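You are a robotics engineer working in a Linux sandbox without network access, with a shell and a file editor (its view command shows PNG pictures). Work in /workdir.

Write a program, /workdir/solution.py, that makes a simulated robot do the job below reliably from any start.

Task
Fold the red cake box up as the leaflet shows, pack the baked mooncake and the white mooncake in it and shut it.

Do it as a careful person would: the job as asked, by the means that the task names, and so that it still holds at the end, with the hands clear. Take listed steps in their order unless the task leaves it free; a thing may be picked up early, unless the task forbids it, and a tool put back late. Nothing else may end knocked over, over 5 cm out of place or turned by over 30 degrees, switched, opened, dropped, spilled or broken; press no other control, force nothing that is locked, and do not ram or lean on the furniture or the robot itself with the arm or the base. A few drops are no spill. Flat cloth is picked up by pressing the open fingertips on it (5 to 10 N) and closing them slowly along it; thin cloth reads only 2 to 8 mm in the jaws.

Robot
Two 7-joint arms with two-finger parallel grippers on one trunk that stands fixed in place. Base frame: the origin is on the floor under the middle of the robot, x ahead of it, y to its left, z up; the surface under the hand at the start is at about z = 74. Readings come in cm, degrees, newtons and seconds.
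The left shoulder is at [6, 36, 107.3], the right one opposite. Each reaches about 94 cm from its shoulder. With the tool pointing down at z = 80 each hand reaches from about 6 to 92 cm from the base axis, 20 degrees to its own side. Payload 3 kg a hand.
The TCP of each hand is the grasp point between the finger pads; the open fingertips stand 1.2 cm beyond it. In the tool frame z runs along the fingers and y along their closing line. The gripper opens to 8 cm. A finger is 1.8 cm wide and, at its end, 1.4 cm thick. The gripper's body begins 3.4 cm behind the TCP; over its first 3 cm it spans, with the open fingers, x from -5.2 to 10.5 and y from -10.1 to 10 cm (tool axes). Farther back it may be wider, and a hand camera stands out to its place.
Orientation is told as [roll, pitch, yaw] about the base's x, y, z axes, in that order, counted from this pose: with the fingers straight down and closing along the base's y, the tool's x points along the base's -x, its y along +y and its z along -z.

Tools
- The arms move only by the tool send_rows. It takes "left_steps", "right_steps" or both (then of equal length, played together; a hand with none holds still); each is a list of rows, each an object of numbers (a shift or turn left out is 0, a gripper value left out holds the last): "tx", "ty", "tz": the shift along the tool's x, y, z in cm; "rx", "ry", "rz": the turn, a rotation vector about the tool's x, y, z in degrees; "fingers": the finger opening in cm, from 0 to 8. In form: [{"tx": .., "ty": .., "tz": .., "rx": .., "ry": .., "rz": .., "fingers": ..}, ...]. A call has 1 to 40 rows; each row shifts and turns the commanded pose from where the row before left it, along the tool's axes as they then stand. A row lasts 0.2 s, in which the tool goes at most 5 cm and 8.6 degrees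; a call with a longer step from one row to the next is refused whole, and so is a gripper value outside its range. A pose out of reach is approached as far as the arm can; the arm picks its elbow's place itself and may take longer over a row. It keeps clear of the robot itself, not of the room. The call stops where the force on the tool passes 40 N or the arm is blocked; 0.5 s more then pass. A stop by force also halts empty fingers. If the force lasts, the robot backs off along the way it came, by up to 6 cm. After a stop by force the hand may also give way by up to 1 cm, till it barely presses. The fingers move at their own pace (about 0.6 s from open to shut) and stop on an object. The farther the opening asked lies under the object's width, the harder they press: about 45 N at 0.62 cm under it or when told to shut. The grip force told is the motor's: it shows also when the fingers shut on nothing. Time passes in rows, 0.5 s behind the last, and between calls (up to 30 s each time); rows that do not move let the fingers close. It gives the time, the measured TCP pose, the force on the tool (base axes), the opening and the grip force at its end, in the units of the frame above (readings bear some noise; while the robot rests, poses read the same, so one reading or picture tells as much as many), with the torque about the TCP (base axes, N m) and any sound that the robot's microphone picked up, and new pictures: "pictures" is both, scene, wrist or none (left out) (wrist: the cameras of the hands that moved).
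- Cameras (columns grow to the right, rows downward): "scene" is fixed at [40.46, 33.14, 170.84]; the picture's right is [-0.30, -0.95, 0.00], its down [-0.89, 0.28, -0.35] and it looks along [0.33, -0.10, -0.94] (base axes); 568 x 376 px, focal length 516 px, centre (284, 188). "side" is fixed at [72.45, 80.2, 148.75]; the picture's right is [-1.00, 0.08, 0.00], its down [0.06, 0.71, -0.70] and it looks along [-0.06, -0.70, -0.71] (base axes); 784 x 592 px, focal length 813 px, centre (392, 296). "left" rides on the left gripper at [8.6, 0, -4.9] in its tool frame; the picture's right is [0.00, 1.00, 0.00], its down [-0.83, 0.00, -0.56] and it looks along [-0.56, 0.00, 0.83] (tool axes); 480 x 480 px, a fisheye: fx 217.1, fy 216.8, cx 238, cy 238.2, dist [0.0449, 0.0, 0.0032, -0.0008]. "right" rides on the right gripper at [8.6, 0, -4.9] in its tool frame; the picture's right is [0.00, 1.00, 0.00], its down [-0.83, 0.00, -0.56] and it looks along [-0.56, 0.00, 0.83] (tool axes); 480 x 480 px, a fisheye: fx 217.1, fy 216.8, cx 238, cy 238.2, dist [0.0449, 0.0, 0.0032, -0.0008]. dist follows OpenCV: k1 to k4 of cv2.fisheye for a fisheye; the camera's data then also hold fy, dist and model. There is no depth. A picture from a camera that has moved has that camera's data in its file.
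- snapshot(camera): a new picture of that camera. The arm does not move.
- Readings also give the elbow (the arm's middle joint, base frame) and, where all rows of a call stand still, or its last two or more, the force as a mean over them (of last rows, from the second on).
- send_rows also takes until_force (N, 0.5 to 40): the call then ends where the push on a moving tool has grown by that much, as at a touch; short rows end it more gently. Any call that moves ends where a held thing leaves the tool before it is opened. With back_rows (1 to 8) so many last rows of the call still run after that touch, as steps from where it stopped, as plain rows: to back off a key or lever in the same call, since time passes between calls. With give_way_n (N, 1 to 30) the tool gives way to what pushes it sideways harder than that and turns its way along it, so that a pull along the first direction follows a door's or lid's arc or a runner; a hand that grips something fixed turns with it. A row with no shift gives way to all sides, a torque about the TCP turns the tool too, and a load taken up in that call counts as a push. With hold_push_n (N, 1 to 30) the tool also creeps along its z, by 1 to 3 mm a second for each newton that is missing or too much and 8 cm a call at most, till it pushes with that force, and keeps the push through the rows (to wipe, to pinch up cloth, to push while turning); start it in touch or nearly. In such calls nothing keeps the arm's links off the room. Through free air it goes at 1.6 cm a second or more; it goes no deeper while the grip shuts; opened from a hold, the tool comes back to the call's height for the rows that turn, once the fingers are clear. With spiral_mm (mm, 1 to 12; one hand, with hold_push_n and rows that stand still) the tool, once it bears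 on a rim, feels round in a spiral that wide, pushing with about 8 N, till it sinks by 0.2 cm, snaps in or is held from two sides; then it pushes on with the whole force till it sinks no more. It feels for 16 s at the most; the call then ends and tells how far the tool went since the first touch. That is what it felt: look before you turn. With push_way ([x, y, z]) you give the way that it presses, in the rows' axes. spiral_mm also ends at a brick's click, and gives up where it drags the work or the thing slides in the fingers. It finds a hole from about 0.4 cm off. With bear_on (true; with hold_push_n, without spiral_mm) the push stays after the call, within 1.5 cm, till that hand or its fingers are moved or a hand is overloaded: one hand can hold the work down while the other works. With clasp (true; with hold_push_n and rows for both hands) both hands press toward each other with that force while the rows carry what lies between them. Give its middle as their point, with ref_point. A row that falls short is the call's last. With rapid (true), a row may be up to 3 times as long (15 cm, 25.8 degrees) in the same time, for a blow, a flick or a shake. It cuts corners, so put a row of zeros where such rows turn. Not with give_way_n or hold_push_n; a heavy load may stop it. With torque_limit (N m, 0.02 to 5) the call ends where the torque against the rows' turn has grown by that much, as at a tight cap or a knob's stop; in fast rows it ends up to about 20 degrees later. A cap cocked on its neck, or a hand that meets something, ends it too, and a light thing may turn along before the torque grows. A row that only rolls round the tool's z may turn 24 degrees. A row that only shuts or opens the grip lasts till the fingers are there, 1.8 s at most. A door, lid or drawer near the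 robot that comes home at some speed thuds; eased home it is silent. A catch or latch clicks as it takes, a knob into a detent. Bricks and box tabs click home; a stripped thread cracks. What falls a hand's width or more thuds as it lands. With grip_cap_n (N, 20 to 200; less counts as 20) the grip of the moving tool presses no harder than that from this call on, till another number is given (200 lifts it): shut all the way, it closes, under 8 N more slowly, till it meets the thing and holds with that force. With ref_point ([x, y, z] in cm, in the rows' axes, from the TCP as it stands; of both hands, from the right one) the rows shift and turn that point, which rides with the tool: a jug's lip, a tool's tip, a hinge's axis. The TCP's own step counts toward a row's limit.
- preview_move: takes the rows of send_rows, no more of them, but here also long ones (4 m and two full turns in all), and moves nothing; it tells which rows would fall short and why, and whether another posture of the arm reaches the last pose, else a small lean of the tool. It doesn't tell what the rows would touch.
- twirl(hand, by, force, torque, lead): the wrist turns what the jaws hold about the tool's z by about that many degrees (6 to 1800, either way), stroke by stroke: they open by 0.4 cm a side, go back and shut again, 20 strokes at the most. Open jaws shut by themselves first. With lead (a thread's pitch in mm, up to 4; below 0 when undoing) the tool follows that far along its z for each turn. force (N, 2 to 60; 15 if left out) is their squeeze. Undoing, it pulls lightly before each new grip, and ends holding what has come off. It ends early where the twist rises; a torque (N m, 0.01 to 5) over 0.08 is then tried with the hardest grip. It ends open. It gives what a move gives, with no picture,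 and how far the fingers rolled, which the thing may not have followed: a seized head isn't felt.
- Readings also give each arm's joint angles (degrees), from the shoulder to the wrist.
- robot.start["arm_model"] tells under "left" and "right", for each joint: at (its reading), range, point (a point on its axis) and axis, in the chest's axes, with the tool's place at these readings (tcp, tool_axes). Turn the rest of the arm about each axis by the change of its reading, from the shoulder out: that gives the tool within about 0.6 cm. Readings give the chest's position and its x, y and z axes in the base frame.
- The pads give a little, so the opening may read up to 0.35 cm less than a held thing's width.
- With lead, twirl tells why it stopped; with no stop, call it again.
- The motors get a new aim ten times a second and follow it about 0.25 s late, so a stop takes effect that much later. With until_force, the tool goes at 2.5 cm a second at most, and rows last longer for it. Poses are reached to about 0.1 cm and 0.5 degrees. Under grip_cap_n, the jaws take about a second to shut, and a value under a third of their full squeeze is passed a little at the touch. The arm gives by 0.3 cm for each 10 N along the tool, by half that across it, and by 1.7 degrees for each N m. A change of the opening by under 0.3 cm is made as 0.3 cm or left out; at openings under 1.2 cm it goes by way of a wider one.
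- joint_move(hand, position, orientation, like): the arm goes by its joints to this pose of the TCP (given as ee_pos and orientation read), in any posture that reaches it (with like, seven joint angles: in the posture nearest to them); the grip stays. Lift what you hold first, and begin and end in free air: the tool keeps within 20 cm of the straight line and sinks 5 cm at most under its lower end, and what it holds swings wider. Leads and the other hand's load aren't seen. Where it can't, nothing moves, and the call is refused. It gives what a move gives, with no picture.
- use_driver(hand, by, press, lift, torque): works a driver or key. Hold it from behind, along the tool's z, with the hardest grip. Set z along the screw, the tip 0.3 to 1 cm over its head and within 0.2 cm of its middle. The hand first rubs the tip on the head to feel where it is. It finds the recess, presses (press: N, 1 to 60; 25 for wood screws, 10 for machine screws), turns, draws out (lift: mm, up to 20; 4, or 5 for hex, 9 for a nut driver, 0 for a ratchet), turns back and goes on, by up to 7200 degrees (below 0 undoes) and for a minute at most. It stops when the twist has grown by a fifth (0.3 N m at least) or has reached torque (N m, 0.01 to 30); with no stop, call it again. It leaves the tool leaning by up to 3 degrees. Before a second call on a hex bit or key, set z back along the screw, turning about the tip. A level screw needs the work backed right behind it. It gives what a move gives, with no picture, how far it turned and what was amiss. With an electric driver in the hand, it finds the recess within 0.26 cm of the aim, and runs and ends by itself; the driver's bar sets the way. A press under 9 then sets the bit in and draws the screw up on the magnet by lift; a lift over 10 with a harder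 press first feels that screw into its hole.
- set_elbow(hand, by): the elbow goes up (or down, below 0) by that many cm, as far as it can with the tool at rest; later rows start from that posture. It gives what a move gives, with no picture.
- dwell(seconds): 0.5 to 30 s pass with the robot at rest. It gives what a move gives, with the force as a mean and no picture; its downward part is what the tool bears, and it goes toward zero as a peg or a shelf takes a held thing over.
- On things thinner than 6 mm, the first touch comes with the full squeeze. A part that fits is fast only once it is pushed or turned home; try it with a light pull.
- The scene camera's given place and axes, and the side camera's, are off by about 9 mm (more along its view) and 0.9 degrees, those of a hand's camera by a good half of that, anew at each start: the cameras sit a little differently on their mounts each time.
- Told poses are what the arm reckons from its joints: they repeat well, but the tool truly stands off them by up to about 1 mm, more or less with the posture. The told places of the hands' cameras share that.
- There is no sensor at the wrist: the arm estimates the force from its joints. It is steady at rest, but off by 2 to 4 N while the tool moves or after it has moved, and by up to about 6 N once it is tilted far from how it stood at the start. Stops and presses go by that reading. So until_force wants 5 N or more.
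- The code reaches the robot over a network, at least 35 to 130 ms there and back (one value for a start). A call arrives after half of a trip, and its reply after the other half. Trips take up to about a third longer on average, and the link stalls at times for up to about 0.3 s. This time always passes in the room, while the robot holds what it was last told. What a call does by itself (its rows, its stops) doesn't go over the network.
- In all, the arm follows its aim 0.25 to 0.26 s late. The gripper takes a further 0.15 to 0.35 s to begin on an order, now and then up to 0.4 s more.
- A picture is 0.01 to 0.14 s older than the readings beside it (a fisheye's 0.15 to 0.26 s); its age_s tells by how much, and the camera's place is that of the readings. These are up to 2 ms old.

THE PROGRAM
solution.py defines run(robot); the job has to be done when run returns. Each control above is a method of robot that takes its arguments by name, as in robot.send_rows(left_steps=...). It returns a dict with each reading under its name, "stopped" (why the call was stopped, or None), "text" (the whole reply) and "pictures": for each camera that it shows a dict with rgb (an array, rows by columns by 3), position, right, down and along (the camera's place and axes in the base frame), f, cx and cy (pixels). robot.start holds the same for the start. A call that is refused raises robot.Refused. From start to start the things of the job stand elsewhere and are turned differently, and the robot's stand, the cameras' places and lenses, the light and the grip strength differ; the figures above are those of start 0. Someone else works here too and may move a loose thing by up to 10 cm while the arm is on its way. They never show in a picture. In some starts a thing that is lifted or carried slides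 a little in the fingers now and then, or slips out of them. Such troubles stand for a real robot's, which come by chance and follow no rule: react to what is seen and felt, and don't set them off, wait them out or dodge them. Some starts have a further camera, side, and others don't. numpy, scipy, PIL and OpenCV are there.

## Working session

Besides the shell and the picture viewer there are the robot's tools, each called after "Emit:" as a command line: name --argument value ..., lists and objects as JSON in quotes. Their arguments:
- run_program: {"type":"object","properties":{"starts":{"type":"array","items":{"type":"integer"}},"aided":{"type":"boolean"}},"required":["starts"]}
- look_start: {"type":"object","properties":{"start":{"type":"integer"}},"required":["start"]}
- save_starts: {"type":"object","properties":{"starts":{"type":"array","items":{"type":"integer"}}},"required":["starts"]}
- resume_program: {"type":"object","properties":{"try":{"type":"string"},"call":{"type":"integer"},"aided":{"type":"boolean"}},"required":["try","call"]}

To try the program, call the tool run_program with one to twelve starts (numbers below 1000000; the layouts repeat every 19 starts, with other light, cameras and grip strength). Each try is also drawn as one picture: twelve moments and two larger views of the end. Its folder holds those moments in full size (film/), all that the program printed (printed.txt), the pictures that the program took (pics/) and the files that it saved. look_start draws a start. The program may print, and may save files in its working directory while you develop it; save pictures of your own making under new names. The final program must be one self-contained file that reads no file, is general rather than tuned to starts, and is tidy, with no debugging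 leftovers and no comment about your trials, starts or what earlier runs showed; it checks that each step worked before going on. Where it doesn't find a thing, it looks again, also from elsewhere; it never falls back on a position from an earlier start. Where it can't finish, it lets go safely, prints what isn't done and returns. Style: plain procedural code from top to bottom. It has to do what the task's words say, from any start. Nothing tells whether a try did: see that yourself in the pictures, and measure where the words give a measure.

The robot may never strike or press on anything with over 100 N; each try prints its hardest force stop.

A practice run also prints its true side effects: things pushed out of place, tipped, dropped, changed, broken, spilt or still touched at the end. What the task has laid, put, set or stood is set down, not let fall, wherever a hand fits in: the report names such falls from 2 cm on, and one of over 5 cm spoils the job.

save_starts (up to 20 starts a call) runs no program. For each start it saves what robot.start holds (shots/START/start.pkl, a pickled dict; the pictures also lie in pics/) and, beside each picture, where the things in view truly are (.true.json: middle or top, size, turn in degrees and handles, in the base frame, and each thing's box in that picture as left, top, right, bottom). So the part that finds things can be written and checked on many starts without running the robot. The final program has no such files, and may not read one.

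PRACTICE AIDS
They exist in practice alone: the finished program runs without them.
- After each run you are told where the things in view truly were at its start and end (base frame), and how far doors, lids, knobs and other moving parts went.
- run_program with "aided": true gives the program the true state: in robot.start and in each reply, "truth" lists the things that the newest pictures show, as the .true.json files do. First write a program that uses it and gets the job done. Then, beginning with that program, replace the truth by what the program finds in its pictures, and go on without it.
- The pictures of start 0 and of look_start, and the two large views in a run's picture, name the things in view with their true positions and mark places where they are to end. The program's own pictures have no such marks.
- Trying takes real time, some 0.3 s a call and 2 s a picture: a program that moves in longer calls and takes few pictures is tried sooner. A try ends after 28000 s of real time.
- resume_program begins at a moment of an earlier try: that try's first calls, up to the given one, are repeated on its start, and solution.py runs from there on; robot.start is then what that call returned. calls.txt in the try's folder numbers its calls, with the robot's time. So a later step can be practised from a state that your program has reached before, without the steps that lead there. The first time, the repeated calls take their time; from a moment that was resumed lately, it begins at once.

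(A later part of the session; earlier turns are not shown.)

```bash
cd /workdir; cat s/f_place.py s/g_fold.py
```

```text
# ---------------------------------------------------------------- bringing the box to its places

def middle_of(state):
    return np.array([state['x'], state['y'], S['table']])


def placed(middle, yaw):
    return {**S['box'], 'x': middle[0], 'y': middle[1], 'yaw': yaw}


def room(state):
    """How far the box would be from the nearest cake that is still to be packed."""
    points = model(state)[1][:, :2]
    return min((np.linalg.norm(points - cake[:2], axis=1).min() for cake in S['cakes'].values()), default=99)


def reach(hand, p):
    return np.linalg.norm((p - SHOULDER[hand])[:2])


def station(front, inside, spot=0.0, ahead=0.0, inward=20.0):
    """The box with its front that way and its middle that far inside the edge, the part at u = spot handy for both
    arms. The right hand has to get as far as ahead of that part and inward of the edge."""
    for s in np.arange(80, -20, -0.5):
        work = S['edge'] * S['out'] + s * S['along']
        if (work - 8 * S['out'])[0] < 53 and reach('right', work + ahead * S['along'] - inward * S['out']) < 76:
            goal = placed(work - inside * S['out'] - spot * front, bearing(front))
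            if room(goal) > 7.5:
                return goal
    raise Trouble('there is no room to work at the edge of the table')


def passage(goal):
    """The box's states on its way to the goal. It turns near the table's edge and clear of the cakes."""
    a, b = middle_of(S['box']), middle_of(goal)
    turn = wrap(goal['yaw'] - S['box']['yaw'])
    count = int(abs(turn) / 3 + np.linalg.norm(b - a) / 1.5) + 2
    pivot = (a + b) / 2
    if abs(turn) > 50:
        pivot += 2 * S['out'] + abs((b - a) @ S['along']) / 2 * S['along']
    margin = min(7.5, room(S['box']) - 0.2)
    for back in range(0, 20, 2):
        bends = np.array([a, pivot - back * S['along'], b])
        way = [placed([np.interp(t, [0, 0.5, 1], bends[:, k]) for k in (0, 1)],
                      S['box']['yaw'] + turn * np.interp(t, [0.2, 0.8], [0, 1])) for t in sweep(0, 1, 1 / count)]
        if min(map(room, way)) > margin:
            break
    return way


def riding(pose, way):
    """The poses of a hand that keeps this hold of the box while the box goes through these states."""
    turns = [rot(Z, state['yaw'] - S['box']['yaw']) for state in way]
    return [(middle_of(state) + turn @ (pose[0] - at(0)), turn @ pose[1]) for state, turn in zip(way, turns)]


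def easiest(holds, way):
    """Of several holds (hand, point, axes, ...), the one that strains its arm least all the way."""
    return min(holds, key=lambda hold: max(strain(hold[0], *pose) for pose in riding(hold[1:3], [S['box'], *way])))


def drag(goal):
    """Draws the flat blank over the table under two fingertips on a side panel, where they can turn it best."""
    way, v = passage(goal), axes()[1]
    side = side_toward(-S['out'])
    point = at(0, side * (FLOOR_V + (2.4 if S['box']['side', side] < 17 else -2.5)), CARD)
    hand, _, R = easiest([(h, point, stance(x, -x, 26)) for h in HANDS for x in (v, -v)], way)
    travel({OTHER[hand]: rest_pose(OTHER[hand])}, 28)
    hold(hand, point, R, 8, 14)
    seen = rough_fit([picture('scene')], S['box'])
    if np.linalg.norm(middle_of(seen) - at(0)) > 2:
        S['box'] = seen
    else:
        poses, S['box'] = riding(S['aim'][hand], way), goal
        go(hand, poses, step=0.8, turn=2)
    lift([hand])


def grip_side(hand, side, camera, a=0.0, lean=0.0, press=0.0, upright=91):
    """Takes a side wall from above, sets it upright (or to that angle) and bears down on it.

    Gives the hand's pose as a function of the wall's angle."""
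    outward, hinge = side * axes()[1], at(a, side * FLOOR_V, CARD / 2)

    def pose(angle, height=2 - press / STIFFNESS):
        turn = rot(np.cross(Z, outward), 90 - angle)
        R = turn @ stance(camera, camera, lean)
        return hinge + height * turn[:, 2] - TIP * R[:, 2], R

    angle = np.clip(S['box']['side', side] - 3, 70, upright)
    travel({hand: (*pose(angle, 6), 3.6)})
    go(hand, [pose(angle, 2)], until_force=10)
    go(hand, [(*pose(angle, 2), 0.0)] * 7, grip_cap_n=40)
    if not 0.1 < jaws(hand)[0] < 0.8:
        raise Trouble('the %s hand missed the side wall' % hand)
    go(hand, [pose(upright, 2), pose(upright)], step=0.3, turn=4)
    return pose


def slide(goal):
    """Slides the box by a side wall."""
    way, u = passage(goal), axes()[0]
    holds = [(h, at(0, side * FLOOR_V, 3), stance(x), side) for h in HANDS for side in (1, -1) for x in (u, -u)]
    hand, _, R, side = easiest(holds, way)
    travel({OTHER[hand]: rest_pose(OTHER[hand])}, 28)
    grip_side(hand, side, R[:, 0])
    poses, S['box'] = riding(S['aim'][hand], way), goal
    go(hand, poses)
    let_go(hand)


def bring(front, inside, spot=0.0, slack=0.9, skew=4.0, **limits):
    """Drags or slides the box till it stands at that station."""
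    for _ in range(6):
        goal = station(front, inside, spot, **limits)
        off = middle_of(goal) + spot * front - at(spot)
        if abs(off @ S['out']) < slack and abs(off @ S['along']) < 2.5 and axes()[0] @ front > cos(skew):
            return
        if min(S['box'][name] for name in SIDES) > 55:
            slide(goal)
        else:
            drag(goal)
        look()
    raise Trouble('the box does not get to its place')


def lengthwise():
    """The way along the table's edge that is nearer to the way the box's front faces."""
    return S['along'] * (1 if axes()[0] @ S['along'] > 0 else -1)


# ---------------------------------------------------------------- folding

def edge_at(point, outward, lean):
    """The pose, leaning outward, at which the inner edge of the fingertips is at the point."""
    R = stance(outward, outward, lean)
    return point - TIP * R[:, 2] + FINGER_HALF * R[:, 0], R


def pusher(hinge, outward, length, angle, lean, grab):
    """The pose at which both fingers bear on the outside of a panel that stands at that angle."""
    radial, normal = outward * cos(angle) + Z * sin(angle), outward * sin(angle) - Z * cos(angle)
    edge = hinge + length * radial + grab * (stance(outward, outward, lean)[:, 2] if angle < 90 - lean else -radial)
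    gap = CARD / 2 + (2 * FINGER_HALF * max(0, -sin(angle + lean)) if angle > 90 else 0)
    return edge_at(edge + gap * normal, outward, lean)


def come_in(hand, pose, offset, width):
    """Comes down beside a pose and then moves in to it."""
    travel({hand: (pose[0] + offset, pose[1], width)})
    go(hand, [pose], step=0.8)


def stand_by(hand):
    """Moves a hand out of the way of the other, which is about to hold the box."""
    p, R = S['aim'][hand]
    go(hand, [(p + 10 * SIGN[hand] * S['out'], R)])


def crease_right(kind, spot, hook, hinge, length, width):
    """Holds the right panel of a pair flat and tips the rest of the box up, which starts that panel's crease."""
    left = side_toward(S['out'])
    outward = left * axes()[1]
    stand_by('left')
    hold('right', at(spot, -left * (hinge + 2.1), CARD), stance(-outward, -outward, 26), width, 20)
    pivot = at(hook, -left * hinge, CARD / 2)

    def arc(angle):
        return pusher(pivot, outward, 2 * hinge + length, angle, 35, 1.8)

    come_in('left', arc(-2), 2.5 * outward, 2.5)
    go('left', [arc(angle) for angle in sweep(-2, 46, 3)])
    attempt({'left': [arc(angle) for angle in (*sweep(46, 64, 3), 64)]})
    go('left', [arc(angle) for angle in sweep(55, 28, 3)], step=1.5)
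    go('right', [shifted('right', 1.0 * Z), shifted('right', 4 * Z - 1.5 * outward)], step=0.5)
    go('left', [arc(angle) for angle in sweep(28, -2, 3)] + [(arc(-2)[0] + 3 * outward, arc(-2)[1])])
    S['box'][kind, -left] = 28
    look((kind, left), (kind, -left))
    if S['box'][kind, -left] < 17:
        raise Trouble('the right %s has not begun to fold' % kind)


def overfold(hand, kind, spot, hinge, length, width, last):
    """Folds the panel on this hand's side far past upright, so that it springs back to about upright."""
    side = side_toward(SIGN[hand] * S['out'])
    outward, now = side * axes()[1], S['box'][kind, side]
    raised = hand == 'right' or now > 20

    def arc(angle):
        lean = 35 if hand == 'left' else np.interp(angle, [20, 80], [18, 28])
        grab = np.interp(angle, [20, 50, 120], [0.85 if raised else 1.6, 0.34 * length, 0.31 * length])
        p, R = pusher(at(spot, side * hinge, CARD / 2), outward, length, angle, lean, grab)
        sunk = S['table'] + 0.3 - p[2] - tip_corners(R, width)[:, 2].min()
        return p + (max(sunk, 0) if raised else 0) * Z, R

    first = max(now - 12, 20) if raised else -2
    come_in(hand, arc(first), (1.5 if raised else 2) * outward, width)
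    go(hand, [arc(angle) for angle in sweep(first, 130, 6)], until_force=17)
    attempt({hand: [arc(angle) for angle in (*sweep(130, last, 4), last)]}, until_force=22)
    go(hand, [arc(angle) for angle in sweep(last - 10, 68, 8)])
    S['box'][kind, side] = 85


def fold_pair(kind, front, spot, hook, hinge, length, width, last, enough):
    """Folds up both sides or both wings, with the box's front facing that way. The left one overhangs the edge."""
    if min(S['box'][kind, side] for side in (1, -1)) >= enough:
        return
    bring(front, hinge + 0.5, spot)
    left = side_toward(S['out'])
    if S['box'][kind, -left] < 17:
        crease_right(kind, spot, hook, hinge, length, width)
        bring(front, hinge + 0.5, spot, slack=length - 2.7, skew=10)
    todo = [hand for hand in HANDS if S['box'][kind, left * SIGN[hand]] < enough]
    stand_by(todo[0])
    for hand in todo:
        holder = OTHER[hand]
        away = left * SIGN[holder] * axes()[1]
        lean = 8 if S['box'][kind, left * SIGN[holder]] > 40 else 21
        hold(holder, at(spot * 0.95, 0, CARD) + 5 * away, stance(away, away, lean), width + 1.5, 26, 8)
        overfold(hand, kind, spot, hinge, length, width, last)
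        lift(HANDS)
        if hand != todo[-1]:
            go(holder, [shifted(holder, 8 * away)])
    look((kind, 1), (kind, -1))
    if min(S['box'][kind, side] for side in (1, -1)) < enough:
        raise Trouble('a %s does not stand up' % kind)


def fold_sides():
    fold_pair('side', lengthwise(), 0.0, -3.5, FLOOR_V, WALL, 6.0, 160, 68)


def ear_peg(end, side, angle, R):
    """Where the shut fingers stand to hold an ear at that angle."""
    u, v = axes()
    radial, normal = end * u * cos(angle) - side * v * sin(angle), end * u * sin(angle) + side * v * cos(angle)
    height = np.interp(angle, [20, 100], [1.7, 3.0])
    radius = np.interp(angle, [10, 60, 90, 150], [5.5, 4.2, 3.8, 3.3])
    thick = np.interp(angle, [20, 90], [1.4, 1.9])
    gap = CARD / 2 + FINGER_HALF * abs(normal @ unit(R[:, 0] * [1, 1, 0])) + thick * abs(normal @ R[:, 1])
    hinge = at(end * EAR_U, side * (FLOOR_V + height / np.tan(np.radians(S['box']['side', side]))), height)
    return hinge + radius * radial + gap * normal - TIP * R[:, 2], R


def ear(end, side):
    return 'front ear' if end > 0 else 'back ear', side


def sweep_ear(hand, end, side, R, first, last):
    travel({hand: (*ear_peg(end, side, first, R), 0.0)}, 8.5)
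    go(hand, [ear_peg(end, side, angle, R) for angle in (*sweep(first, last, 10), last, last, *sweep(last, 70, 12))])
    go(hand, [shifted(hand, 4 * Z)])
    S['box'][ear(end, side)] = 85


def fold_ears():
    """Each hand takes the ears on its side while the other holds the opposite wall. Where the table stands askew to
    the robot, each takes the ears at one end instead, while the other holds down the opposite end."""
    bring(lengthwise(), FLOOR_V + 0.5, slack=2.5)
    (u, v), askew = axes(), S['along'][1] > sin(22)
    for hand in HANDS:
        holder, side, end = OTHER[hand], side_toward(SIGN[hand] * S['out']), SIGN[hand] * round(u @ S['along'])
        ears, away = ([(end, 1), (end, -1)], end * u) if askew else ([(1, side), (-1, side)], side * v)
        ears, R = [pair for pair in ears if S['box'][ear(*pair)] < 50], stance(away, away, 15 if askew else 20)
        if not ears:
            continue
        travel({holder: rest_pose(holder)}, 28)
        travel({hand: (ear_peg(*ears[0], -45, R)[0] + 6 * Z, R, 0.0)}, 8)
        if askew:
            hold(holder, at(-14.8 * end, 0, CARD), stance(away, -away, 22), 8, 20)
        else:
            camera = min((u, -u), key=lambda x: abs(wrist_turn(holder, at(0, -side * FLOOR_V), stance(x))[1]))
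            grip_side(holder, -side, camera, press=15, upright=70)
        for pair in ears:
            sweep_ear(hand, *pair, R, -45, 162)
        let_go(holder, 8 if askew else 3.6)
    look(*SIDES, *EARS)
    if min(S['box'][name] for name in EARS) < 50:
        raise Trouble('an ear is not folded in')


def roller(camera, a, z, tilt, width):
    """The pose, with the jaws across the front wall, at which the inner finger's pad ends at u = a and height z."""
    u = axes()[0]
    R = stance(camera, u, tilt)
    return at(a, 0, z) + 4.6 * camera + width / 2 * (u * cos(tilt) - Z * sin(tilt)) - TIP * R[:, 2], R, width


def roll(held, camera):
    """Lifts the overhanging front wall and bends its inner half over the ears and down. The held side leans till the
    wall has pushed its ear in, and then stands upright as the wall's stop."""
    def path(*poses):
        return [roller(camera, *pose) for pose in poses]

    u = axes()[0]
    stand_by('left')
    side_at = grip_side('right', held, -u, -3.8, 20, 12, 74)
    come_in('left', roller(camera, 17, -2.7, 40, 5.5), 2.5 * u, 5.5)
    go('left', [roller(camera, a, z, 40, 5.5) for a, z in ((16.5, 0), (15.2, 2.6), (13.5, 5), (11, 7))], step=0.7)
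    go('right', [side_at(91)], turn=4)
    go('left', path((8.5, 7.9, 40, 5.5), (6.2, 7.9, 40, 5.5), (4.2, 7.7, 40, 5.5), (2.9, 6.7, 38, 5.5)), step=0.6)
    go('left', path((2.2, 5.6, 32, 5.5)), step=0.2, turn=2)
    let_go('right')
    go('right', [shifted('right', 6 * Z - 8 * u)])
    for _ in range(6):
        if not attempt({'left': path((2, 4, 20, 5.1), (2.5, 2.9, 10, 4.4))}, step=0.25, turn=3, until_force=13):
            break
        go('left', path((2.1, 5.7, 28, 5.4)) * 3, step=0.4)
    else:
        raise Trouble('the inner wall is stuck on an ear')
    for pose in path((3.3, 2, 0, 3.55), (4.2, 1.3, 0, 2.65), (5, 1.1, 0, 1.85)):
        attempt({'left': [pose] * 3}, step=0.3, turn=3, grip_cap_n=200)


def roll_front():
    """Rolls the front wall, pinches its halves together and presses on its top till the tabs click home."""
    bring(S['out'], FLOOR_U + 0.3, slack=0.6, ahead=-FLOOR_V, inward=11)
    far = side_toward(S['along'])
    held = far if reach('right', at(-3.8, far * FLOOR_V)) < 72 else -far
    camera = -held * axes()[1]
    if S['box']['front'] < 80:
        roll(held, camera)
    else:
        travel({'left': roller(camera, 4.8, 1.1, 0, 3)})
    S['box'].update(front=90, top=82, inner=97)
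    S['box'].update({(kind, side): 90 for kind in ('side', 'front ear') for side in (1, -1)})
    for _ in range(3):
        attempt({'left': [roller(camera, 5.95, 1.1, 0, 0.75)] * 5}, step=0.3, grip_cap_n=200)
        if not 0.7 < jaws('left')[0] < 1.35:
            raise Trouble('the inner wall has not come down')
        attempt({'left': [roller(camera, 5.95, 0.1, 0, 0.75)] * 2}, step=0.2)
        if not S['clicks']:
            attempt({'left': [(*S['aim']['left'], 0.35)] * 5})
        attempt({'left': [(*S['aim']['left'], 2)] * 4 + [roller(camera, 5.35, 1.1, 0, 2)]}, step=0.3)
        if S['clicks']:
            break
    let_go('left')
    look('front')
    if not S['clicks'] or S['box']['front'] < 80:
        raise Trouble('the tabs of the front wall are not home')


def fold_wings():
    fold_pair('wing', -S['along'], WING_U, WING_U, WING_V, SKIRT, 2.5, 188, 82)


def fold_flap():
    """Folds the flap up to a right angle only: it has to keep enough spring to hold the lid shut."""
    if S['box']['flap'] >= 33:
        return
    bring(-S['out'], 0.5 - FLAP_U, inward=20)
    u = axes()[0]

    def arc(angle):
        return pusher(at(FLAP_U, 0, CARD / 2), -u, SKIRT, angle, 35, np.interp(angle, [0, 20, 75], [1.7, 1.2, 1.0]))

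    stand_by('left')
    hold('right', at(-17.2, 0, CARD), stance(u, u, 24), 7, 25)
    come_in('left', arc(-2), -2 * u, 5)
    go('left', [arc(angle) for angle in (*sweep(-2, 95, 7), 95, *sweep(95, 35, 8))] + [(arc(35)[0] - 2 * u, arc(35)[1])])
    lift(HANDS)
    S['box']['flap'] = 47
    look('flap')
    if S['box']['flap'] < 33:
        raise Trouble('the flap is not folded up')


def lid_point(back, lid, distance):
    """The point on the lid's mid-plane that far from its hinge, at these angles of back wall and lid."""
    return at(-FLOOR_U - WALL * cos(back) - distance * cos(back + lid), 0,
              CARD / 2 + WALL * sin(back) + distance * sin(back + lid))


def hang_lid():
    """Brings the box to where the back wall and the lid overhang the table's edge."""
    bring(-S['out'], FLOOR_U + 1.0, slack=0.6, inward=24)


def raise_back():
    """Folds the back ears till they clear the back wall, and swings that wall up by the lid's flap."""
    if S['box']['back'] + S['box']['lid'] >= 28:
        return
    hang_lid()
    u = axes()[0]

    def arc(back):
        lid = np.clip(back, 0, 12)
        return pusher(lid_point(back, lid, LID), -u, 2.0, back + lid + 50, 48, 0)

    stand_by('left')
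    hold('right', at(6.3, 0, WALL + CARD), stance(u, u, 45), 8, 20)
    for side in (1, -1):
        sweep_ear('left', -1, side, stance(-u, -u, 5), 62, 180)
    come_in('left', arc(-2), -3.5 * u, 6)
    go('left', [arc(back) for back in (*sweep(-2, 90, 3.7), 90, *sweep(90, 22, 5))], step=2)
    go('left', [shifted('left', -3 * u), (shifted('left', 4 * Z - 5 * u)[0], stance(-u, -u, 15))])
    lift(['right'])
    S['box'].update(back=37, lid=2)
    look('back')
    if S['box']['back'] + S['box']['lid'] < 28:
        raise Trouble('the back wall has not come up')
```

```bash
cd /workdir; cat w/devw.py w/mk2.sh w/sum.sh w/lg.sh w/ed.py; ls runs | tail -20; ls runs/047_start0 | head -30
```

```text
# ================================================================ development wrapper
import json, sys, time, traceback
np.set_printoptions(precision=2, suppress=True, linewidth=200)
D = {'T': {}, 'n': 0, 'last': {}, 'log': None}
TN = {'front': 'front wall', 'back': 'back wall', 'lid': 'lid', 'flap': 'lid flap', 'top': 'front wall top', 'inner': 'inner wall'}
def log(*a):
    if D['log'] is None: D['log'] = open('log.txt', 'w')
    print(*a, file=D['log']); D['log'].flush()
def note(r):
    t = r.get('truth')
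    if t:
        for x in (t['things'] if isinstance(t, dict) and 'things' in t else t): D['T'][x['name']] = x
def extra(r):
    return ' / '.join(l for l in r['text'].split('\n') if not l.startswith(('left_', 'right_', 'chest', 'clock', 'stops so', 'left joints', 'right joints')))[:330]
def angles():
    return {''.join(w[0] for w in n[13:].split()): t['now'] for n, t in D['T'].items() if 'now' in t}
def true_box():
    b = D['T'].get('red cake box')
    if b is None: return S['box']['x'], S['box']['y'], S['box']['yaw'], 0, 0
    return b['centre'][0], b['centre'][1], wrap(b['yaw'] - 90), b['tilt'], b['centre'][2] - 74
def stack():
    f, names = sys._getframe(3), []
    while f and f.f_code.co_name != 'carry_out':
        if f.f_code.co_name not in ('move', 'go', 'attempt', '<lambda>', '<genexpr>', '<listcomp>', 'call', 'wrapped'): names.append('%s' % f.f_code.co_name + (':%d' % f.f_lineno if not names else ''))
        f = f.f_back
    return '<'.join(names[:3])
def st(r, tag):
    x, y, yaw, tilt, z = true_box(); c = np.array([x, y, 74.0]); u, v = heading(yaw), heading(yaw + 90)
    o = '%d t%.0f %s' % (D['n'], r['clock'], tag)
    for h in HANDS:
        p = np.array(r[h + '_ee_pos']) - c; F = np.array(r[h + '_wrist_force'])
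        if p[2] < 21: o += ' |%s %.2f %.2f %.2f F %.0f %.0f %.0f w%.2f g%.1f' % (h[0], p @ u, p @ v, p[2], F @ u, F @ v, F[2], r[h + '_grip_width'], r[h + '_gripper_force'])
    b = (round(x, 1), round(y, 1), round(yaw), round(tilt))
    if b != D.get('b'): o += ' |box %s %s y%s t%s' % b
    D['b'] = b
    ch = {k: a for k, a in angles().items() if abs(D['last'].get(k, 0) - a) > 0.9}
    D['last'].update(ch)
    log(o, ' '.join('%s=%.0f' % kv for kv in sorted(ch.items())), extra(r))
class Proxy:
    def __init__(self, robot): self.r = robot; self.Refused = robot.Refused; self.start = robot.start
    def __getattr__(self, name):
        def call(*a, **k):
            D['n'] += 1; D['name'] = name
            try: r = getattr(self.r, name)(*a, **k)
            except self.Refused as e:
                log(D['n'], 'REFUSED', name, e); raise
            note(r)
            if name != 'snapshot': open('texts.txt', 'a').write('--- %d\n%s\n' % (D['n'], r['text']))
            def inner(): st(r, stack())
            if name != 'snapshot': inner()
            if name == 'send_rows' and (r['stopped'] or 'out of reach' in r['text']):
                log('     joints', *[(h, np.round(r[h + '_joint angles']).astype(int).tolist(), np.round(r[h + '_ee_pos'], 1).tolist()) for h in HANDS])
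            return r
        return call
def short(name): return name if isinstance(name, str) else name[0].replace(' ', '') + '%+d' % name[1]
def compare(tag, creases=()):
    x, y, yaw, tilt, z = true_box(); b = S['box']
    log('  ==', tag, 'err %.2f %.2f yaw %.1f' % (b['x'] - x, b['y'] - y, wrap(b['yaw'] - yaw)), 'at %.1f %.1f %.0f' % (b['x'], b['y'], b['yaw']),
        ' '.join('%s=%.0f' % (short(n), b[n]) for n in creases), '| true', ' '.join('%s=%.0f' % kv for kv in sorted(angles().items()) if abs(kv[1]) > 2), '| share', D.get('share'))
_look, _fit_box, _carry_out, _run, _Trouble = look, fit_box, carry_out, run, Trouble
def fit_box(*a, **k):
    r = _fit_box(*a, **k); D['share'] = round(float(r[1]), 2); return r
def look(*creases, **k):
    t = time.process_time(); before = dict(S['box'])
    try: return _look(*creases, **k)
    finally:
        import pickle; pickle.dump(dict(before=before, after=S['box'], creases=creases, views=S.get('views'), T=D['T'], mounts=S['mounts'], table=S['table']), open('look_%03d.pkl' % D['n'], 'wb'))
        compare('look cpu %.1f' % (time.process_time() - t), creases)
class Trouble(Exception):
    def __init__(self, text): super().__init__(text); log('  !! TROUBLE', text); D.setdefault('troubles', []).append('%d:%s' % (D['n'], str(text)[:60]))
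def plain(x):
    if isinstance(x, np.ndarray): return {'np': x.tolist()}
    if isinstance(x, dict): return {'dict': [[list(k) if isinstance(k, tuple) else k, plain(v)] for k, v in x.items()]}
    if isinstance(x, (tuple, list)): return {'list': [plain(v) for v in x]}
    return x.item() if isinstance(x, np.generic) else x
def unplain(x):
    if not isinstance(x, dict): return x
    if 'np' in x: return np.array(x['np'])
    if 'list' in x: return [unplain(v) for v in x['list']]
    return {tuple(k) if isinstance(k, list) else k: unplain(v) for k, v in x['dict']}
class Enough(BaseException): pass
def carry_out(step, creases):
    number = [s[1] for s in STEPS].index(step)
    if RESUME and number < RESUME['step']: return None
    if RESUME and number == RESUME['step']:
        S.update(unplain(RESUME['S'])); D['n'] = RESUME['call']; D['T'].update(RESUME['T']); note(S['reply'])
    json.dump({'step': number, 'call': D['n'], 'T': D['T'], 'S': plain({k: v for k, v in S.items() if k not in ('robot', 'reply', 'views')})}, open('state_%d.json' % number, 'w'))
    if number > LAST: raise Enough
    log('#### STEP', number, STEPS[number][0], 'after call', D['n'])
    fault = _carry_out(step, creases)
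    if number == 0 and not fault:
        compare('survey'); log('  out', S['out'], 'edge', S['edge'], 'mounts', S['mounts'], 'table', S['table'])
    for c in CAKES:
        t = D['T'].get(c + ' mooncake'); mine = {**S['cakes'], **S['packed']}.get(c)
        if t and mine is not None and number in (0, 7, 8): log('  cake', c, 'err', mine - t['centre'], 'true', t['centre'], 'tilt', t['tilt'])
    return fault
def run(robot):
    note(robot.start)
    try: _run(Proxy(robot))
    except Enough: print('stopped after step', LAST)
    except Exception: log(traceback.format_exc()); print(traceback.format_exc()[-600:])
    print('troubles', D.get('troubles'), 'calls', D['n'], 'clock %.0f' % S['reply']['clock'])
#!/bin/sh
# mk2.sh [LAST] | mk2.sh RUN STEP [LAST]
cd /workdir
cat s/a_head.py s/b_see.py s/c_find.py s/d_move.py s/e_look.py s/f_place.py s/g_fold.py s/h_pack.py w/devw.py > solution.py
if [ $# -ge 2 ]; then
  f=$(ls runs/$1*/state_$2.json)
  python - "$f" "${3:-99}" <<'P' >> solution.py
import json,sys
d=json.load(open(sys.argv[1])); print('RESUME =',repr(d)); print('LAST =',sys.argv[2]); print('resume',sys.argv[1].split('/')[1],'call',d['call'],file=sys.stderr)
P
else
  echo "RESUME = None; LAST = ${1:-99}" >> solution.py
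fi
python -c "import ast;ast.parse(open('/workdir/solution.py').read())"
#!/bin/sh
# sum.sh RUN: looks, troubles and steps only
for d in /workdir/runs/$1_start*; do echo "=== $(basename $d)"; grep -E "^(####|  ==|  !!|  cake|Traceback)|stopped in|out of reach|REFUSED" $d/log.txt | sed -E 's/ \(the readings are from after the stop\)//; s/; the commanded pose is now the measured one//; s/approached as far as the arm can: //; s/\|[lr] [-0-9. ]+F[-0-9. ]+w[0-9.]+ g[-0-9.]+ //g; s/look cpu [0-9.]+ //' | cut -c1-${2:-210}; done
#!/bin/sh
# lg.sh RUN START FROM TO [WIDTH]: compact log without routine lines
f=$(ls /workdir/runs/$1_start$2/log.txt)
awk -v a=${3:-0} -v b=${4:-9999} '{ if ($1 ~ /^[0-9]+$/) n=$1 } n>=a && n<=b' $f | grep -v -E "^[0-9]+ t[0-9]+ (travel|lift|hold|stand_by|let_go|retreat|come_in):[^ ]* (\|[lr] [-0-9. ]+F[-0-9. ]+w[0-9.]+ g[-0-9.]+ )*(\|box [-0-9. ]+y-?[0-9]+ t0 )? *$" | sed -E 's/ \(the readings are from after the stop\)//; s/; the commanded pose is now the measured one//; s/approached as far as the arm can: //; s/<[a-z_]+<[a-z_]+ / /' | cut -c1-${5:-260}
def sub(f,a,b):
    f='/workdir/s/'+f if '/' not in f else f
    s=open(f).read(); assert s.count(a)==1,(f,s.count(a),a); open(f,'w').write(s.replace(a,b))
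def between(f,a,b,new):
    f='/workdir/s/'+f; s=open(f).read(); i=s.index(a); j=s.index(b,i) if b else len(s); open(f,'w').write(s[:i]+new+s[j:])
043_start0
043_start1
043_start13
043_start6
044_start0
044_start1
044_start13
044_start6
045_start0
045_start1
045_start13
045_start6
046_start0
046_start13
046_start2
046_start6
047_start0
047_start13
047_start2
047_start7
calls.txt
film.png
log.txt
look_039.pkl
look_054.pkl
look_074.pkl
look_108.pkl
look_150.pkl
look_165.pkl
look_198.pkl
look_215.pkl
look_234.pkl
look_249.pkl
look_281.pkl
look_298.pkl
look_315.pkl
look_330.pkl
look_364.pkl
look_389.pkl
look_413.pkl
printed.txt
solution.py
state_0.json
state_1.json
state_2.json
state_3.json
state_4.json
state_5.json
state_6.json
state_7.json
```

```bash
cd /workdir; sh w/lg.sh 047 0 296 440 230 | head -120
```

```text
  == look cpu 1.5 err -0.17 0.05 yaw -0.0 at 64.3 12.5 -46  | true fw=90 iw=99 lbe=73 lfe=90 llw=90 ls=89 rbe=74 rfe=90 rlw=86 rs=91 wt=80 | share 0.82
302 t703 hold:508<fold_flap |r -17.63 -0.03 1.73 F -1 -4 12 w7.02 g0.9 |box 64.5 12.5 y-46 t1  
304 t704 hold:512<fold_flap |r -17.69 -0.07 1.72 F -2 -8 21 w7.02 g1.5 |box 64.6 12.5 y-46 t1  
308 t720 fold_flap:991 |l -30.02 -0.16 1.82 F 1 -1 1 w4.97 g0.0 |r -17.70 0.03 1.72 F -1 -4 20 w7.02 g0.8 lf=43 
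309 t721 lift:518<fold_flap |l -30.00 -0.09 2.97 F 1 -1 1 w4.97 g0.0 |r -17.59 -0.12 1.77 F -1 2 -0 w6.98 g0.2 |box 64.5 12.5 y-46 t1  
  == look cpu 2.5 err -0.07 0.01 yaw -0.0 at 64.4 12.5 -46 flap=46 | true fw=90 iw=99 lbe=73 lf=43 lfe=90 llw=90 ls=89 rbe=74 rfe=90 rlw=86 rs=91 wt=80 | share 0.8
#### STEP 6 raising the back wall after call 315
320 t744 grip_side:723 |l -0.01 8.60 3.31 F 1 -0 -0 w3.56 g0.1  
321 t747 grip_side:724 |l -0.00 8.61 3.32 F 1 -0 -0 w0.29 g45.2  
322 t748 grip_side:727 |l 0.01 8.59 3.34 F 2 -1 -1 w0.29 g45.1  
323 t751 slide:739 |l -0.04 8.53 3.44 F 2 0 -0 w0.29 g45.3 |box 52.7 24.3 y-45 t0  
  == look cpu 1.0 err -0.13 0.04 yaw -0.2 at 52.6 24.3 -45  | true fw=90 iw=99 lbe=73 lf=43 lfe=90 llw=90 ls=89 rbe=74 rfe=90 rlw=86 rs=91 wt=80 | share 0.79
335 t773 hold:512<raise_back |r 6.33 -0.06 6.61 F 1 -4 17 w7.99 g0.1 |box 52.8 24.3 y-45 t0 iw=96 wt=84 
336 t774 hold:512<raise_back |r 6.33 -0.06 6.60 F 1 -4 17 w7.99 g0.0 iw=94 wt=85 
337 t777 travel:474 |l -10.00 5.50 8.54 F 0 -1 0 w0.00 g35.4 |r 6.34 -0.04 6.57 F -0 -1 16 w7.99 g0.2 iw=91 ls=89 wt=88 
339 t785 sweep_ear:882<raise_back |l -9.48 5.11 3.72 F 2 -2 -0 w0.00 g34.9 |r 6.34 -0.02 6.57 F -0 -0 16 w7.99 g0.6 rbe=85 
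340 t786 sweep_ear:883<raise_back |l -9.45 5.03 7.72 F 1 -0 1 w0.00 g34.8 |r 6.41 -0.09 6.57 F 0 -0 16 w7.99 g0.5 |box 52.8 24.4 y-45 t0 iw=90 wt=89 
343 t796 sweep_ear:882<raise_back |l -9.33 -5.43 3.72 F 2 0 0 w0.00 g34.2 |r 6.42 -0.08 6.56 F -0 0 16 w7.99 g0.3 lbe=87 
344 t797 sweep_ear:883<raise_back |l -9.41 -5.44 7.63 F 2 -0 0 w0.00 g35.5 |r 6.42 -0.08 6.56 F -0 1 16 w7.99 g0.1  
345 t800 travel:474 |l -30.27 -0.16 9.83 F 1 -0 -0 w5.98 g0.0 |r 6.41 -0.09 6.54 F -1 -1 16 w7.99 g0.1 iw=89 wt=90 
348 t814 raise_back:1026 |l -21.24 -0.06 13.35 F -0 0 2 w5.98 g0.1 |r 6.40 -0.06 6.54 F 0 -0 16 w7.99 g0.1 l=1 
349 t815 raise_back:1026 |l -23.22 -0.04 10.97 F 2 -1 0 w5.98 g0.0 |r 6.42 -0.06 6.54 F 0 -2 17 w7.99 g0.1  
350 t816 raise_back:1027 |l -27.20 0.11 12.59 F 0 -1 1 w5.98 g0.0 |r 6.21 -0.16 6.00 F -0 1 10 w7.99 g0.0 |box 52.9 24.3 y-45 t6 bw=32 iw=87 l=-0 rbe=86 wt=92 left hand out of reach, row 3 (row 3: joint 4 at its end (1 is at the s
     joints ('left', [-80, -31, 61, 174, 90, 57, -142], [33.7, 43.6, 86.6]) ('right', [25, 68, 23, 61, 26, 64, -113], [57.2, 19.8, 80.0])
  !! TROUBLE a hand fell short
351 t818 retreat:533 |l -27.16 0.09 12.60 F -0 -1 1 w5.98 g0.1 |r 6.17 -0.20 5.84 F -1 2 5 w7.99 g0.1 |box 52.9 24.3 y-45 t7  
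352 t818 retreat:536 |l -27.41 0.30 12.94 F 1 -1 -0 w5.98 g0.1 |r 6.14 -0.20 5.83 F -1 2 4 w7.99 g0.3  left hand out of reach, row 1 (row 1: joint 4 at its end (1 is at the shoulder); short by 0.6 cm and 0.0 degrees)
     joints ('left', [-83, -35, 64, 174, 91, 61, -142], [33.7, 43.9, 86.9]) ('right', [25, 68, 23, 61, 26, 64, -113], [57.1, 19.8, 79.8])
354 t823 retreat:536 |l -28.34 0.37 12.94 F 1 -0 -0 w5.98 g0.0 |r 13.34 -0.14 17.03 F -1 0 -0 w7.99 g0.1 |box 53.5 23.6 y-45 t0 bw=28 l=-1 
355 t824 retreat:538 |l -28.31 0.55 14.03 F 1 -1 0 w5.98 g0.1 |r 13.27 -0.18 20.60 F -1 1 2 w7.99 g0.0  left hand out of reach, row 1 (row 1: joint 4 at its end (1 is at the shoulder); short by 3.3 cm and 2.0 degrees)
     joints ('left', [-85, -43, 66, 174, 90, 69, -139], [33.9, 44.0, 88.0]) ('right', [20, 57, 22, 57, 26, 79, -109], [62.8, 14.1, 94.6])
356 t827 straighten:457<retreat |r 13.29 -0.16 20.59 F -1 1 2 w7.99 g0.0  
358 t832 straighten:457<retreat  
  == look cpu 1.3 err -0.14 0.05 yaw -0.1 at 53.4 23.7 -45 back=25 lid=4 flap=42 | true bw=28 fw=89 iw=87 lbe=87 lf=43 lfe=90 llw=90 ls=89 rbe=85 rfe=90 rlw=86 rs=90 wt=92 | share 0.83
#### STEP 7 packing the baked mooncake after call 364
371 t861 pick:1109<pack |l 15.59 34.71 3.04 F 1 -1 1 w7.49 g0.1  
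372 t863 pinch:1089 |l 15.58 34.71 3.04 F 1 -1 0 w5.76 g0.0  
373 t865 pinch:1090 |l 15.59 34.71 3.04 F 1 -1 1 w5.26 g3.1  
374 t866 set_down:1127<pack |l 15.55 34.70 4.48 F 1 1 -1 w5.26 g3.1  
375 t868 set_down:1128<pack |l 15.61 34.68 10.01 F 1 -0 -1 w5.26 g3.0  
376 t873 set_down:1129<pack |l -0.37 -3.42 9.94 F 1 1 -1 w5.22 g2.2  stopped in row 22 (left hand): the held thing left the tool
     joints ('left', [8, 13, 9, 144, -21, 22, -99], [50.8, 21.4, 83.9]) ('right', [-6, -34, 0, 148, 0, 65, -97], [42.1, -40.0, 109.0])
  !! TROUBLE stopped in row 22 (left hand): the held thing left the tool
381 t882 straighten:457<retreat  
383 t884 straighten:457<retreat  
  == look cpu 1.7 err -0.12 0.03 yaw -0.2 at 53.4 23.7 -45 back=28 lid=-1 flap=45 | true bw=28 fw=89 iw=87 lbe=87 lf=43 lfe=90 llw=90 ls=89 rbe=85 rfe=90 rlw=86 rs=90 wt=92 | share 0.81
401 t924 travel:481  left hand out of reach, row 3 (row 3: joint 4, 7 at its end (1 is at the shoulder); short by 0.1 cm and 4.0 degrees)
     joints ('left', [-8, -41, 37, 174, 44, 32, -209], [37.4, 25.8, 96.1]) ('right', [-6, -34, 0, 149, 0, 66, -96], [42.0, -40.0, 108.9])
  !! TROUBLE a hand fell short
405 t930 straighten:457<retreat  
407 t932 straighten:457<retreat  
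  == look cpu 1.5 err -0.12 0.01 yaw -0.2 at 53.4 23.7 -45 back=28 lid=-1 flap=45 | true bw=28 fw=89 iw=87 lbe=87 lf=43 lfe=90 llw=90 ls=89 rbe=85 rfe=90 rlw=86 rs=90 wt=92 | share 0.8
418 t959 travel:474 |l 19.07 42.70 11.94 F -1 0 -1 w7.49 g0.1  left hand out of reach, row 10 (row 10: the arm is stretched; short by 1.3 cm and 0.0 degrees)
     joints ('left', [-5, 83, 7, 30, -10, 25, -177], [97.2, 40.4, 85.9]) ('right', [-6, -34, -1, 149, 0, 65, -96], [42.1, -40.0, 108.9])
419 t961 travel:474 |l 19.15 42.68 11.99 F -0 0 -2 w7.49 g0.1  left hand out of reach, row 4 (row 4: the arm is stretched; short by 2.5 cm and 0.0 degrees)
     joints ('left', [-5, 86, 7, 25, -9, 27, -178], [97.2, 40.3, 86.0]) ('right', [-6, -34, -1, 149, 0, 65, -96], [42.2, -40.0, 108.9])
420 t962 travel:474 |l 19.16 42.65 11.89 F -1 -0 -2 w7.49 g0.0  left hand out of reach, row 4 (row 4: the arm is stretched; short by 2.4 cm and 0.0 degrees)
     joints ('left', [-4, 84, 6, 28, -8, 26, -178], [97.2, 40.3, 85.9]) ('right', [-6, -34, -1, 149, 0, 65, -96], [42.2, -40.0, 108.9])
  !! TROUBLE a hand fell short
425 t972 straighten:457<retreat  
427 t974 straighten:457<retreat  
  cake baked err [50.79 19.14 -0.3 ] true [50.8, 21.4, 75.6] tilt 0
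  cake white err [ 0.04 -0.1   0.  ] true [80.7, 34.6, 76.1] tilt 0
429 t976 run:1254<run<<module>  
```

```bash
cd /workdir; ls runs/047_start0 | tail -5; awk '/^--- 37[5-8]$/{p=1} /^--- 379$/{p=0} p' runs/047_start0/texts.txt | grep -v -E "^right_|joints|chest|elbow" | cut -c1-200; grep -n "cake" runs/047_start0/printed.txt | head; for s in 13 7 2; do echo == $s; grep -E "pinch|set_down|pick|cake" runs/047_start$s/log.txt | cut -c1-200; done
```

```text
state_4.json
state_5.json
state_6.json
state_7.json
texts.txt
--- 375
clock: 867.7
left_ee_pos: [89.06, 37.08, 84.01]
left_orientation: [0.0, 14.0, -179.5]
left_wrist_force: [0.2, -0.7, -0.9]
left_wrist_torque: [0.21, 0.04, 0.09]
left_grip_width: 5.26
left_gripper_force: 3.0
left_joint angles: [-10.1, 65.5, 16.9, 54.9, -19.4, 47.9, -172.8]
--- 376
clock: 872.6
left_ee_pos: [50.82, 21.45, 83.94]
left_orientation: [-0.1, 6.3, -135.1]
left_wrist_force: [0.8, 0.0, -0.7]
left_wrist_torque: [0.1, 0.02, -0.09]
left_grip_width: 5.22
left_gripper_force: 2.2
left_joint angles: [8.4, 12.7, 8.7, 144.0, -20.6, 21.8, -99.1]
stopped in row 22 (left hand): the held thing left the tool; the commanded pose is now the measured one
--- 377
clock: 874.4
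left_ee_pos: [50.82, 21.46, 83.93]
left_orientation: [-0.2, 6.3, -135.1]
left_wrist_force: [0.8, 0.1, -0.1]
left_mean force: [0.72, 0.09, -0.24]
left_wrist_torque: [0.09, 0.03, -0.09]
left_grip_width: 7.74
left_gripper_force: 0.0
left_joint angles: [8.3, 12.8, 8.7, 144.0, -20.6, 21.8, -99.2]
--- 378
clock: 877.1
left_ee_pos: [46.35, 25.42, 95.87]
left_orientation: [-0.1, 6.3, -135.1]
left_wrist_force: [1.0, -1.2, -1.2]
left_wrist_torque: [0.2, 0.06, 0.0]
left_grip_width: 7.74
left_gripper_force: 0.2
left_joint angles: [6.8, -13.6, 9.5, 153.0, -5.4, 37.6, -114.8]
1:Not done: packing the baked mooncake, packing the white mooncake, shutting the lid (a hand fell short).
== 13
  cake baked err [-0.28 -0.11  0.  ] true [90.2, -31.5, 76.1] tilt 0
  cake white err [ 0.05 -0.23  0.  ] true [81.4, -29.5, 76.1] tilt 0
#### STEP 7 packing the baked mooncake after call 337
338 t761 travel:468<find_cake<pack  
339 t764 travel:474<find_cake<pack  
340 t769 travel:474<view_of<find_cake  
342 t772 travel:474<pick<pack |r 11.43 35.48 8.80 F 0 -0 1 w7.51 g0.0  
344 t775 pick:1109<pack |r 11.32 36.98 3.00 F -0 -0 3 w7.51 g0.0  
345 t777 pinch:1089<pick<pack |r 11.32 37.00 2.99 F 0 0 2 w5.80 g0.0  
346 t779 pinch:1090<pick<pack |r 11.32 37.00 2.99 F 0 0 2 w5.25 g2.1  
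347 t781 pinch:1089<pick<pack |r 11.34 37.00 3.00 F 1 -0 2 w5.65 g0.0  
348 t783 pinch:1090<pick<pack |r 11.34 36.99 2.99 F 1 -0 2 w5.25 g3.1  
349 t784 set_down:1127<pack |r 11.34 37.01 4.48 F -0 -1 -0 w5.25 g2.9  
350 t786 set_down:1128<pack |r 11.34 37.02 9.95 F -0 -0 -0 w5.25 g3.1  
351 t791 set_down:1129<pack |r -0.19 -3.35 10.13 F 0 0 0 w5.22 g2.4  
352 t792 set_down:1130<pack |r -0.22 -3.35 3.57 F -0 1 -0 w5.22 g2.6  
353 t794 set_down:1131<pack |r -0.18 -3.71 2.66 F 0 -0 3 w5.19 g1.8  
354 t796 set_down:1132<pack |r -0.19 -3.72 2.63 F -0 1 1 w6.21 g0.1  
355 t798 set_down:1133<pack |r -0.19 -3.81 10.66 F 0 -1 0 w6.21 g0.1  
  cake baked err [-0.11  0.09  0.  ] true [49.4, -20.0, 75.6] tilt 0
  cake white err [ 0.05 -0.23  0.  ] true [81.4, -29.5, 76.1] tilt 0
#### STEP 8 packing the white mooncake after call 360
361 t810 travel:468<find_cake<pack  
362 t814 travel:474<find_cake<pack  
363 t818 travel:474<view_of<find_cake  
365 t821 travel:474<pick<pack |r 9.34 28.71 9.01 F -1 -0 0 w7.51 g0.0  
367 t824 pick:1109<pack |r 9.43 28.13 3.07 F -2 -1 1 w7.51 g0.1  
368 t826 pinch:1089<pick<pack |r 9.42 28.11 3.06 F -1 -0 1 w5.80 g0.1  
369 t828 pinch:1090<pick<pack |r 9.42 28.11 3.06 F -0 -0 2 w5.28 g3.1  
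370 t829 set_down:1127<pack |r 9.45 28.06 4.55 F -1 -0 -1 w5.28 g2.6  
371 t830 set_down:1128<pack |r 9.45 28.01 9.99 F -1 -0 1 w5.28 g2.8  
372 t834 set_down:1129<pack |r -0.14 3.57 9.95 F -1 -0 1 w5.28 g2.6  
373 t836 set_down:1130<pack |r -0.14 3.60 2.91 F -1 0 1 w5.28 g3.0  
374 t837 set_down:1131<pack |r -0.15 3.67 2.50 F -0 -1 4 w5.25 g2.5  
375 t839 set_down:1132<pack |r -0.12 3.67 2.41 F -1 -1 1 w6.15 g0.0  
376 t841 set_down:1133<pack |r -0.07 3.60 10.39 F -1 0 -0 w6.15 g0.1  
  cake baked err [-0.11  0.09  0.  ] true [49.4, -20.0, 75.6] tilt 0
  cake white err [ 0.07 -1.14  0.  ] true [57.0, -20.1, 75.6] tilt 0
== 7
  cake baked err [-0.13 -0.    0.  ] true [88.5, -6.2, 76.1] tilt 0
  cake white err [-0.01 -0.12  0.  ] true [82.8, 0.8, 76.1] tilt 0
#### STEP 7 packing the baked mooncake after call 326
327 t764 travel:468<find_cake<pack  
328 t767 travel:474<find_cake<pack  
329 t772 travel:474<view_of<find_cake  
331 t775 travel:474<pick<pack |r 17.30 32.84 7.94 F -1 -1 4 w7.48 g0.0  
333 t778 pick:1109<pack |r 16.08 35.84 2.92 F -2 -0 4 w7.48 g0.1  
334 t780 pinch:1089<pick<pack |r 16.09 35.84 2.94 F -2 -1 4 w5.78 g0.1  
335 t782 pinch:1090<pick<pack |r 16.09 35.85 2.94 F -2 -0 4 w5.23 g1.6  stopped in row 4 (right hand): the held thing left the tool; the commanded pose is now the measured one
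336 t784 pinch:1089<pick<pack |r 16.13 35.90 2.93 F -2 -1 3 w5.74 g0.0  
337 t786 pinch:1090<pick<pack |r 16.12 35.90 2.94 F -2 -0 4 w5.18 g2.4  
338 t788 pinch:1089<pick<pack |r 16.13 35.90 2.93 F -2 -1 3 w5.69 g0.0  
339 t790 pinch:1090<pick<pack |r 16.13 35.90 2.94 F -2 -1 3 w5.16 g3.5  
340 t792 set_down:1127<pack |r 16.14 35.88 4.39 F -2 -0 1 w5.16 g3.0  
341 t793 set_down:1128<pack |r 16.15 35.86 10.01 F -2 -1 1 w5.16 g3.3  
342 t798 set_down:1129<pack |r -0.08 -2.54 10.00 F -0 0 1 w5.16 g2.9  
343 t800 set_down:1130<pack |r -0.09 -2.46 4.07 F 0 -0 1 w5.16 g3.1  
344 t802 set_down:1131<pack |r -0.11 -3.65 2.50 F -0 0 4 w5.12 g1.3 l=0 
345 t804 set_down:1132<pack |r -0.11 -3.65 2.50 F -0 -0 3 w6.23 g0.1  
346 t806 set_down:1133<pack |r -0.06 -3.68 10.47 F -1 -1 1 w6.23 g0.0  
  cake baked err [-0.16  0.02  0.  ] true [49.1, 10.5, 75.6] tilt 0
  cake white err [-0.01 -0.12  0.  ] true [82.8, 0.8, 76.1] tilt 0
#### STEP 8 packing the white mooncake after call 351
352 t817 travel:468<find_cake<pack  
353 t820 travel:474<find_cake<pack  
354 t822 straighten:457<travel<find_cake  
355 t828 travel:474<view_of<find_cake  
357 t830 travel:474<pick<pack |l 8.26 28.80 8.76 F 2 0 0 w7.55 g0.1  
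359 t834 pick:1109<pack |l 8.89 30.01 3.00 F 1 -2 -3 w7.55 g0.1  
360 t836 pinch:1089<pick<pack |l 8.88 30.01 2.96 F 1 -2 -3 w5.75 g0.0  
361 t838 pinch:1090<pick<pack |l 8.87 30.01 2.97 F 1 -1 -3 w5.14 g4.8  
362 t840 set_down:1127<pack |l 8.93 30.05 4.42 F 1 -0 -3 w5.14 g4.8  
363 t841 set_down:1128<pack |l 8.99 30.05 9.96 F 1 -0 -0 w5.14 g5.0  
364 t844 set_down:1129<pack |l -0.17 3.89 9.96 F 2 0 -4 w5.14 g5.2  
365 t847 set_down:1130<pack |l -0.21 3.86 3.48 F 1 0 -1 w5.14 g4.6  
366 t848 set_down:1131<pack |l -0.17 3.48 2.51 F -1 1 0 w5.12 g4.2  
367 t850 set_down:1132<pack |l -0.16 3.46 2.51 F -1 1 0 w6.22 g0.0  
368 t852 set_down:1133<pack |l -0.15 3.43 10.46 F -1 0 -2 w6.22 g0.1  
  cake baked err [-0.16  0.02  0.  ] true [49.1, 10.5, 75.6] tilt 0
  cake white err [ 0.06 -0.98  0.  ] true [56.3, 10.4, 75.6] tilt 0
== 2
  cake baked err [0.18 0.01 0.  ] true [88.7, 8.4, 76.1] tilt 0
  cake white err [ 0.   -0.14  0.  ] true [87.9, -0.5, 76.1] tilt 0
#### STEP 7 packing the baked mooncake after call 338
339 t754 travel:468<find_cake<pack  
340 t757 travel:474<find_cake<pack  
341 t763 travel:474<view_of<find_cake  
343 t765 travel:474<pick<pack |l 0.95 33.09 8.22 F 0 0 -2 w7.48 g0.0  
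345 t768 pick:1109<pack |l 1.78 35.80 2.90 F -0 -1 1 w7.48 g0.0  
346 t771 pinch:1089<pick<pack |l 1.79 35.79 2.93 F 0 -1 0 w5.76 g0.0  
347 t773 pinch:1090<pick<pack |l 1.78 35.79 2.93 F 0 -1 0 w5.26 g2.2  
348 t775 pinch:1089<pick<pack |l 1.78 35.79 2.93 F 0 -1 0 w5.74 g0.1  
349 t777 pinch:1090<pick<pack |l 1.78 35.79 2.93 F 0 -1 0 w5.24 g3.0  
350 t778 set_down:1127<pack |l 1.82 35.76 4.39 F -0 -0 -2 w5.24 g3.0  
351 t779 set_down:1128<pack |l 1.79 35.82 9.97 F 1 0 -5 w5.24 g3.4  
352 t783 set_down:1129<pack |l -0.07 -2.71 9.90 F 0 1 -1 w5.24 g2.9  
353 t785 set_down:1130<pack |l -0.02 -2.63 3.82 F -0 -0 2 w5.24 g3.1  
354 t787 set_down:1131<pack |l -0.03 -3.62 2.51 F -0 2 2 w5.21 g2.1  
355 t789 set_down:1132<pack |l -0.04 -3.62 2.41 F -0 2 1 w6.23 g0.0  
356 t791 set_down:1133<pack |l -0.02 -3.72 10.37 F 1 0 -2 w6.23 g0.1  
  cake baked err [-0.03 -0.04  0.  ] true [49.2, 10.4, 75.6] tilt 0
  cake white err [ 0.   -0.14  0.  ] true [87.9, -0.5, 76.1] tilt 0
#### STEP 8 packing the white mooncake after call 361
362 t803 travel:468<find_cake<pack  
363 t807 travel:474<find_cake<pack  
364 t812 travel:474<view_of<find_cake  
366 t815 travel:474<pick<pack |l 9.29 31.55 7.39 F 0 -2 -4 w7.50 g0.2  
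368 t818 pick:1109<pack |l 10.72 34.95 3.17 F 0 -1 -4 w7.50 g0.2  left hand out of reach, approached as far as the arm can: row 2 (row 2: the arm is stretched; short by 0.4 cm and 0.0 degrees)
382 t842 travel:468<find_cake<pack  
383 t846 travel:474<find_cake<pack  
384 t851 travel:474<view_of<find_cake  
386 t854 travel:474<pick<pack |l 9.18 31.54 7.35 F 2 0 -2 w7.50 g0.0  
388 t857 pick:1109<pack |l 10.79 34.85 3.15 F -0 -0 -1 w7.50 g0.2  left hand out of reach, approached as far as the arm can: row 2 (row 2: the arm is stretched; short by 0.4 cm and 0.0 degrees)
402 t881 travel:468<find_cake<pack  
403 t884 travel:474<find_cake<pack  
404 t890 travel:474<view_of<find_cake  
406 t892 travel:474<pick<pack |l 9.21 31.49 7.31 F 1 -1 -2 w7.50 g0.1  
408 t895 pick:1109<pack |l 10.75 34.85 3.29 F -0 -1 -2 w7.50 g0.1  left hand out of reach, approached as far as the arm can: row 2 (row 2: the arm is stretched; short by 0.5 cm and 0.0 degrees)
  cake baked err [-0.03 -0.04  0.  ] true [49.2, 10.4, 75.6] tilt 0
  cake white err [ 0.04 -0.16  0.  ] true [87.9, -0.5, 76.1] tilt 0
```

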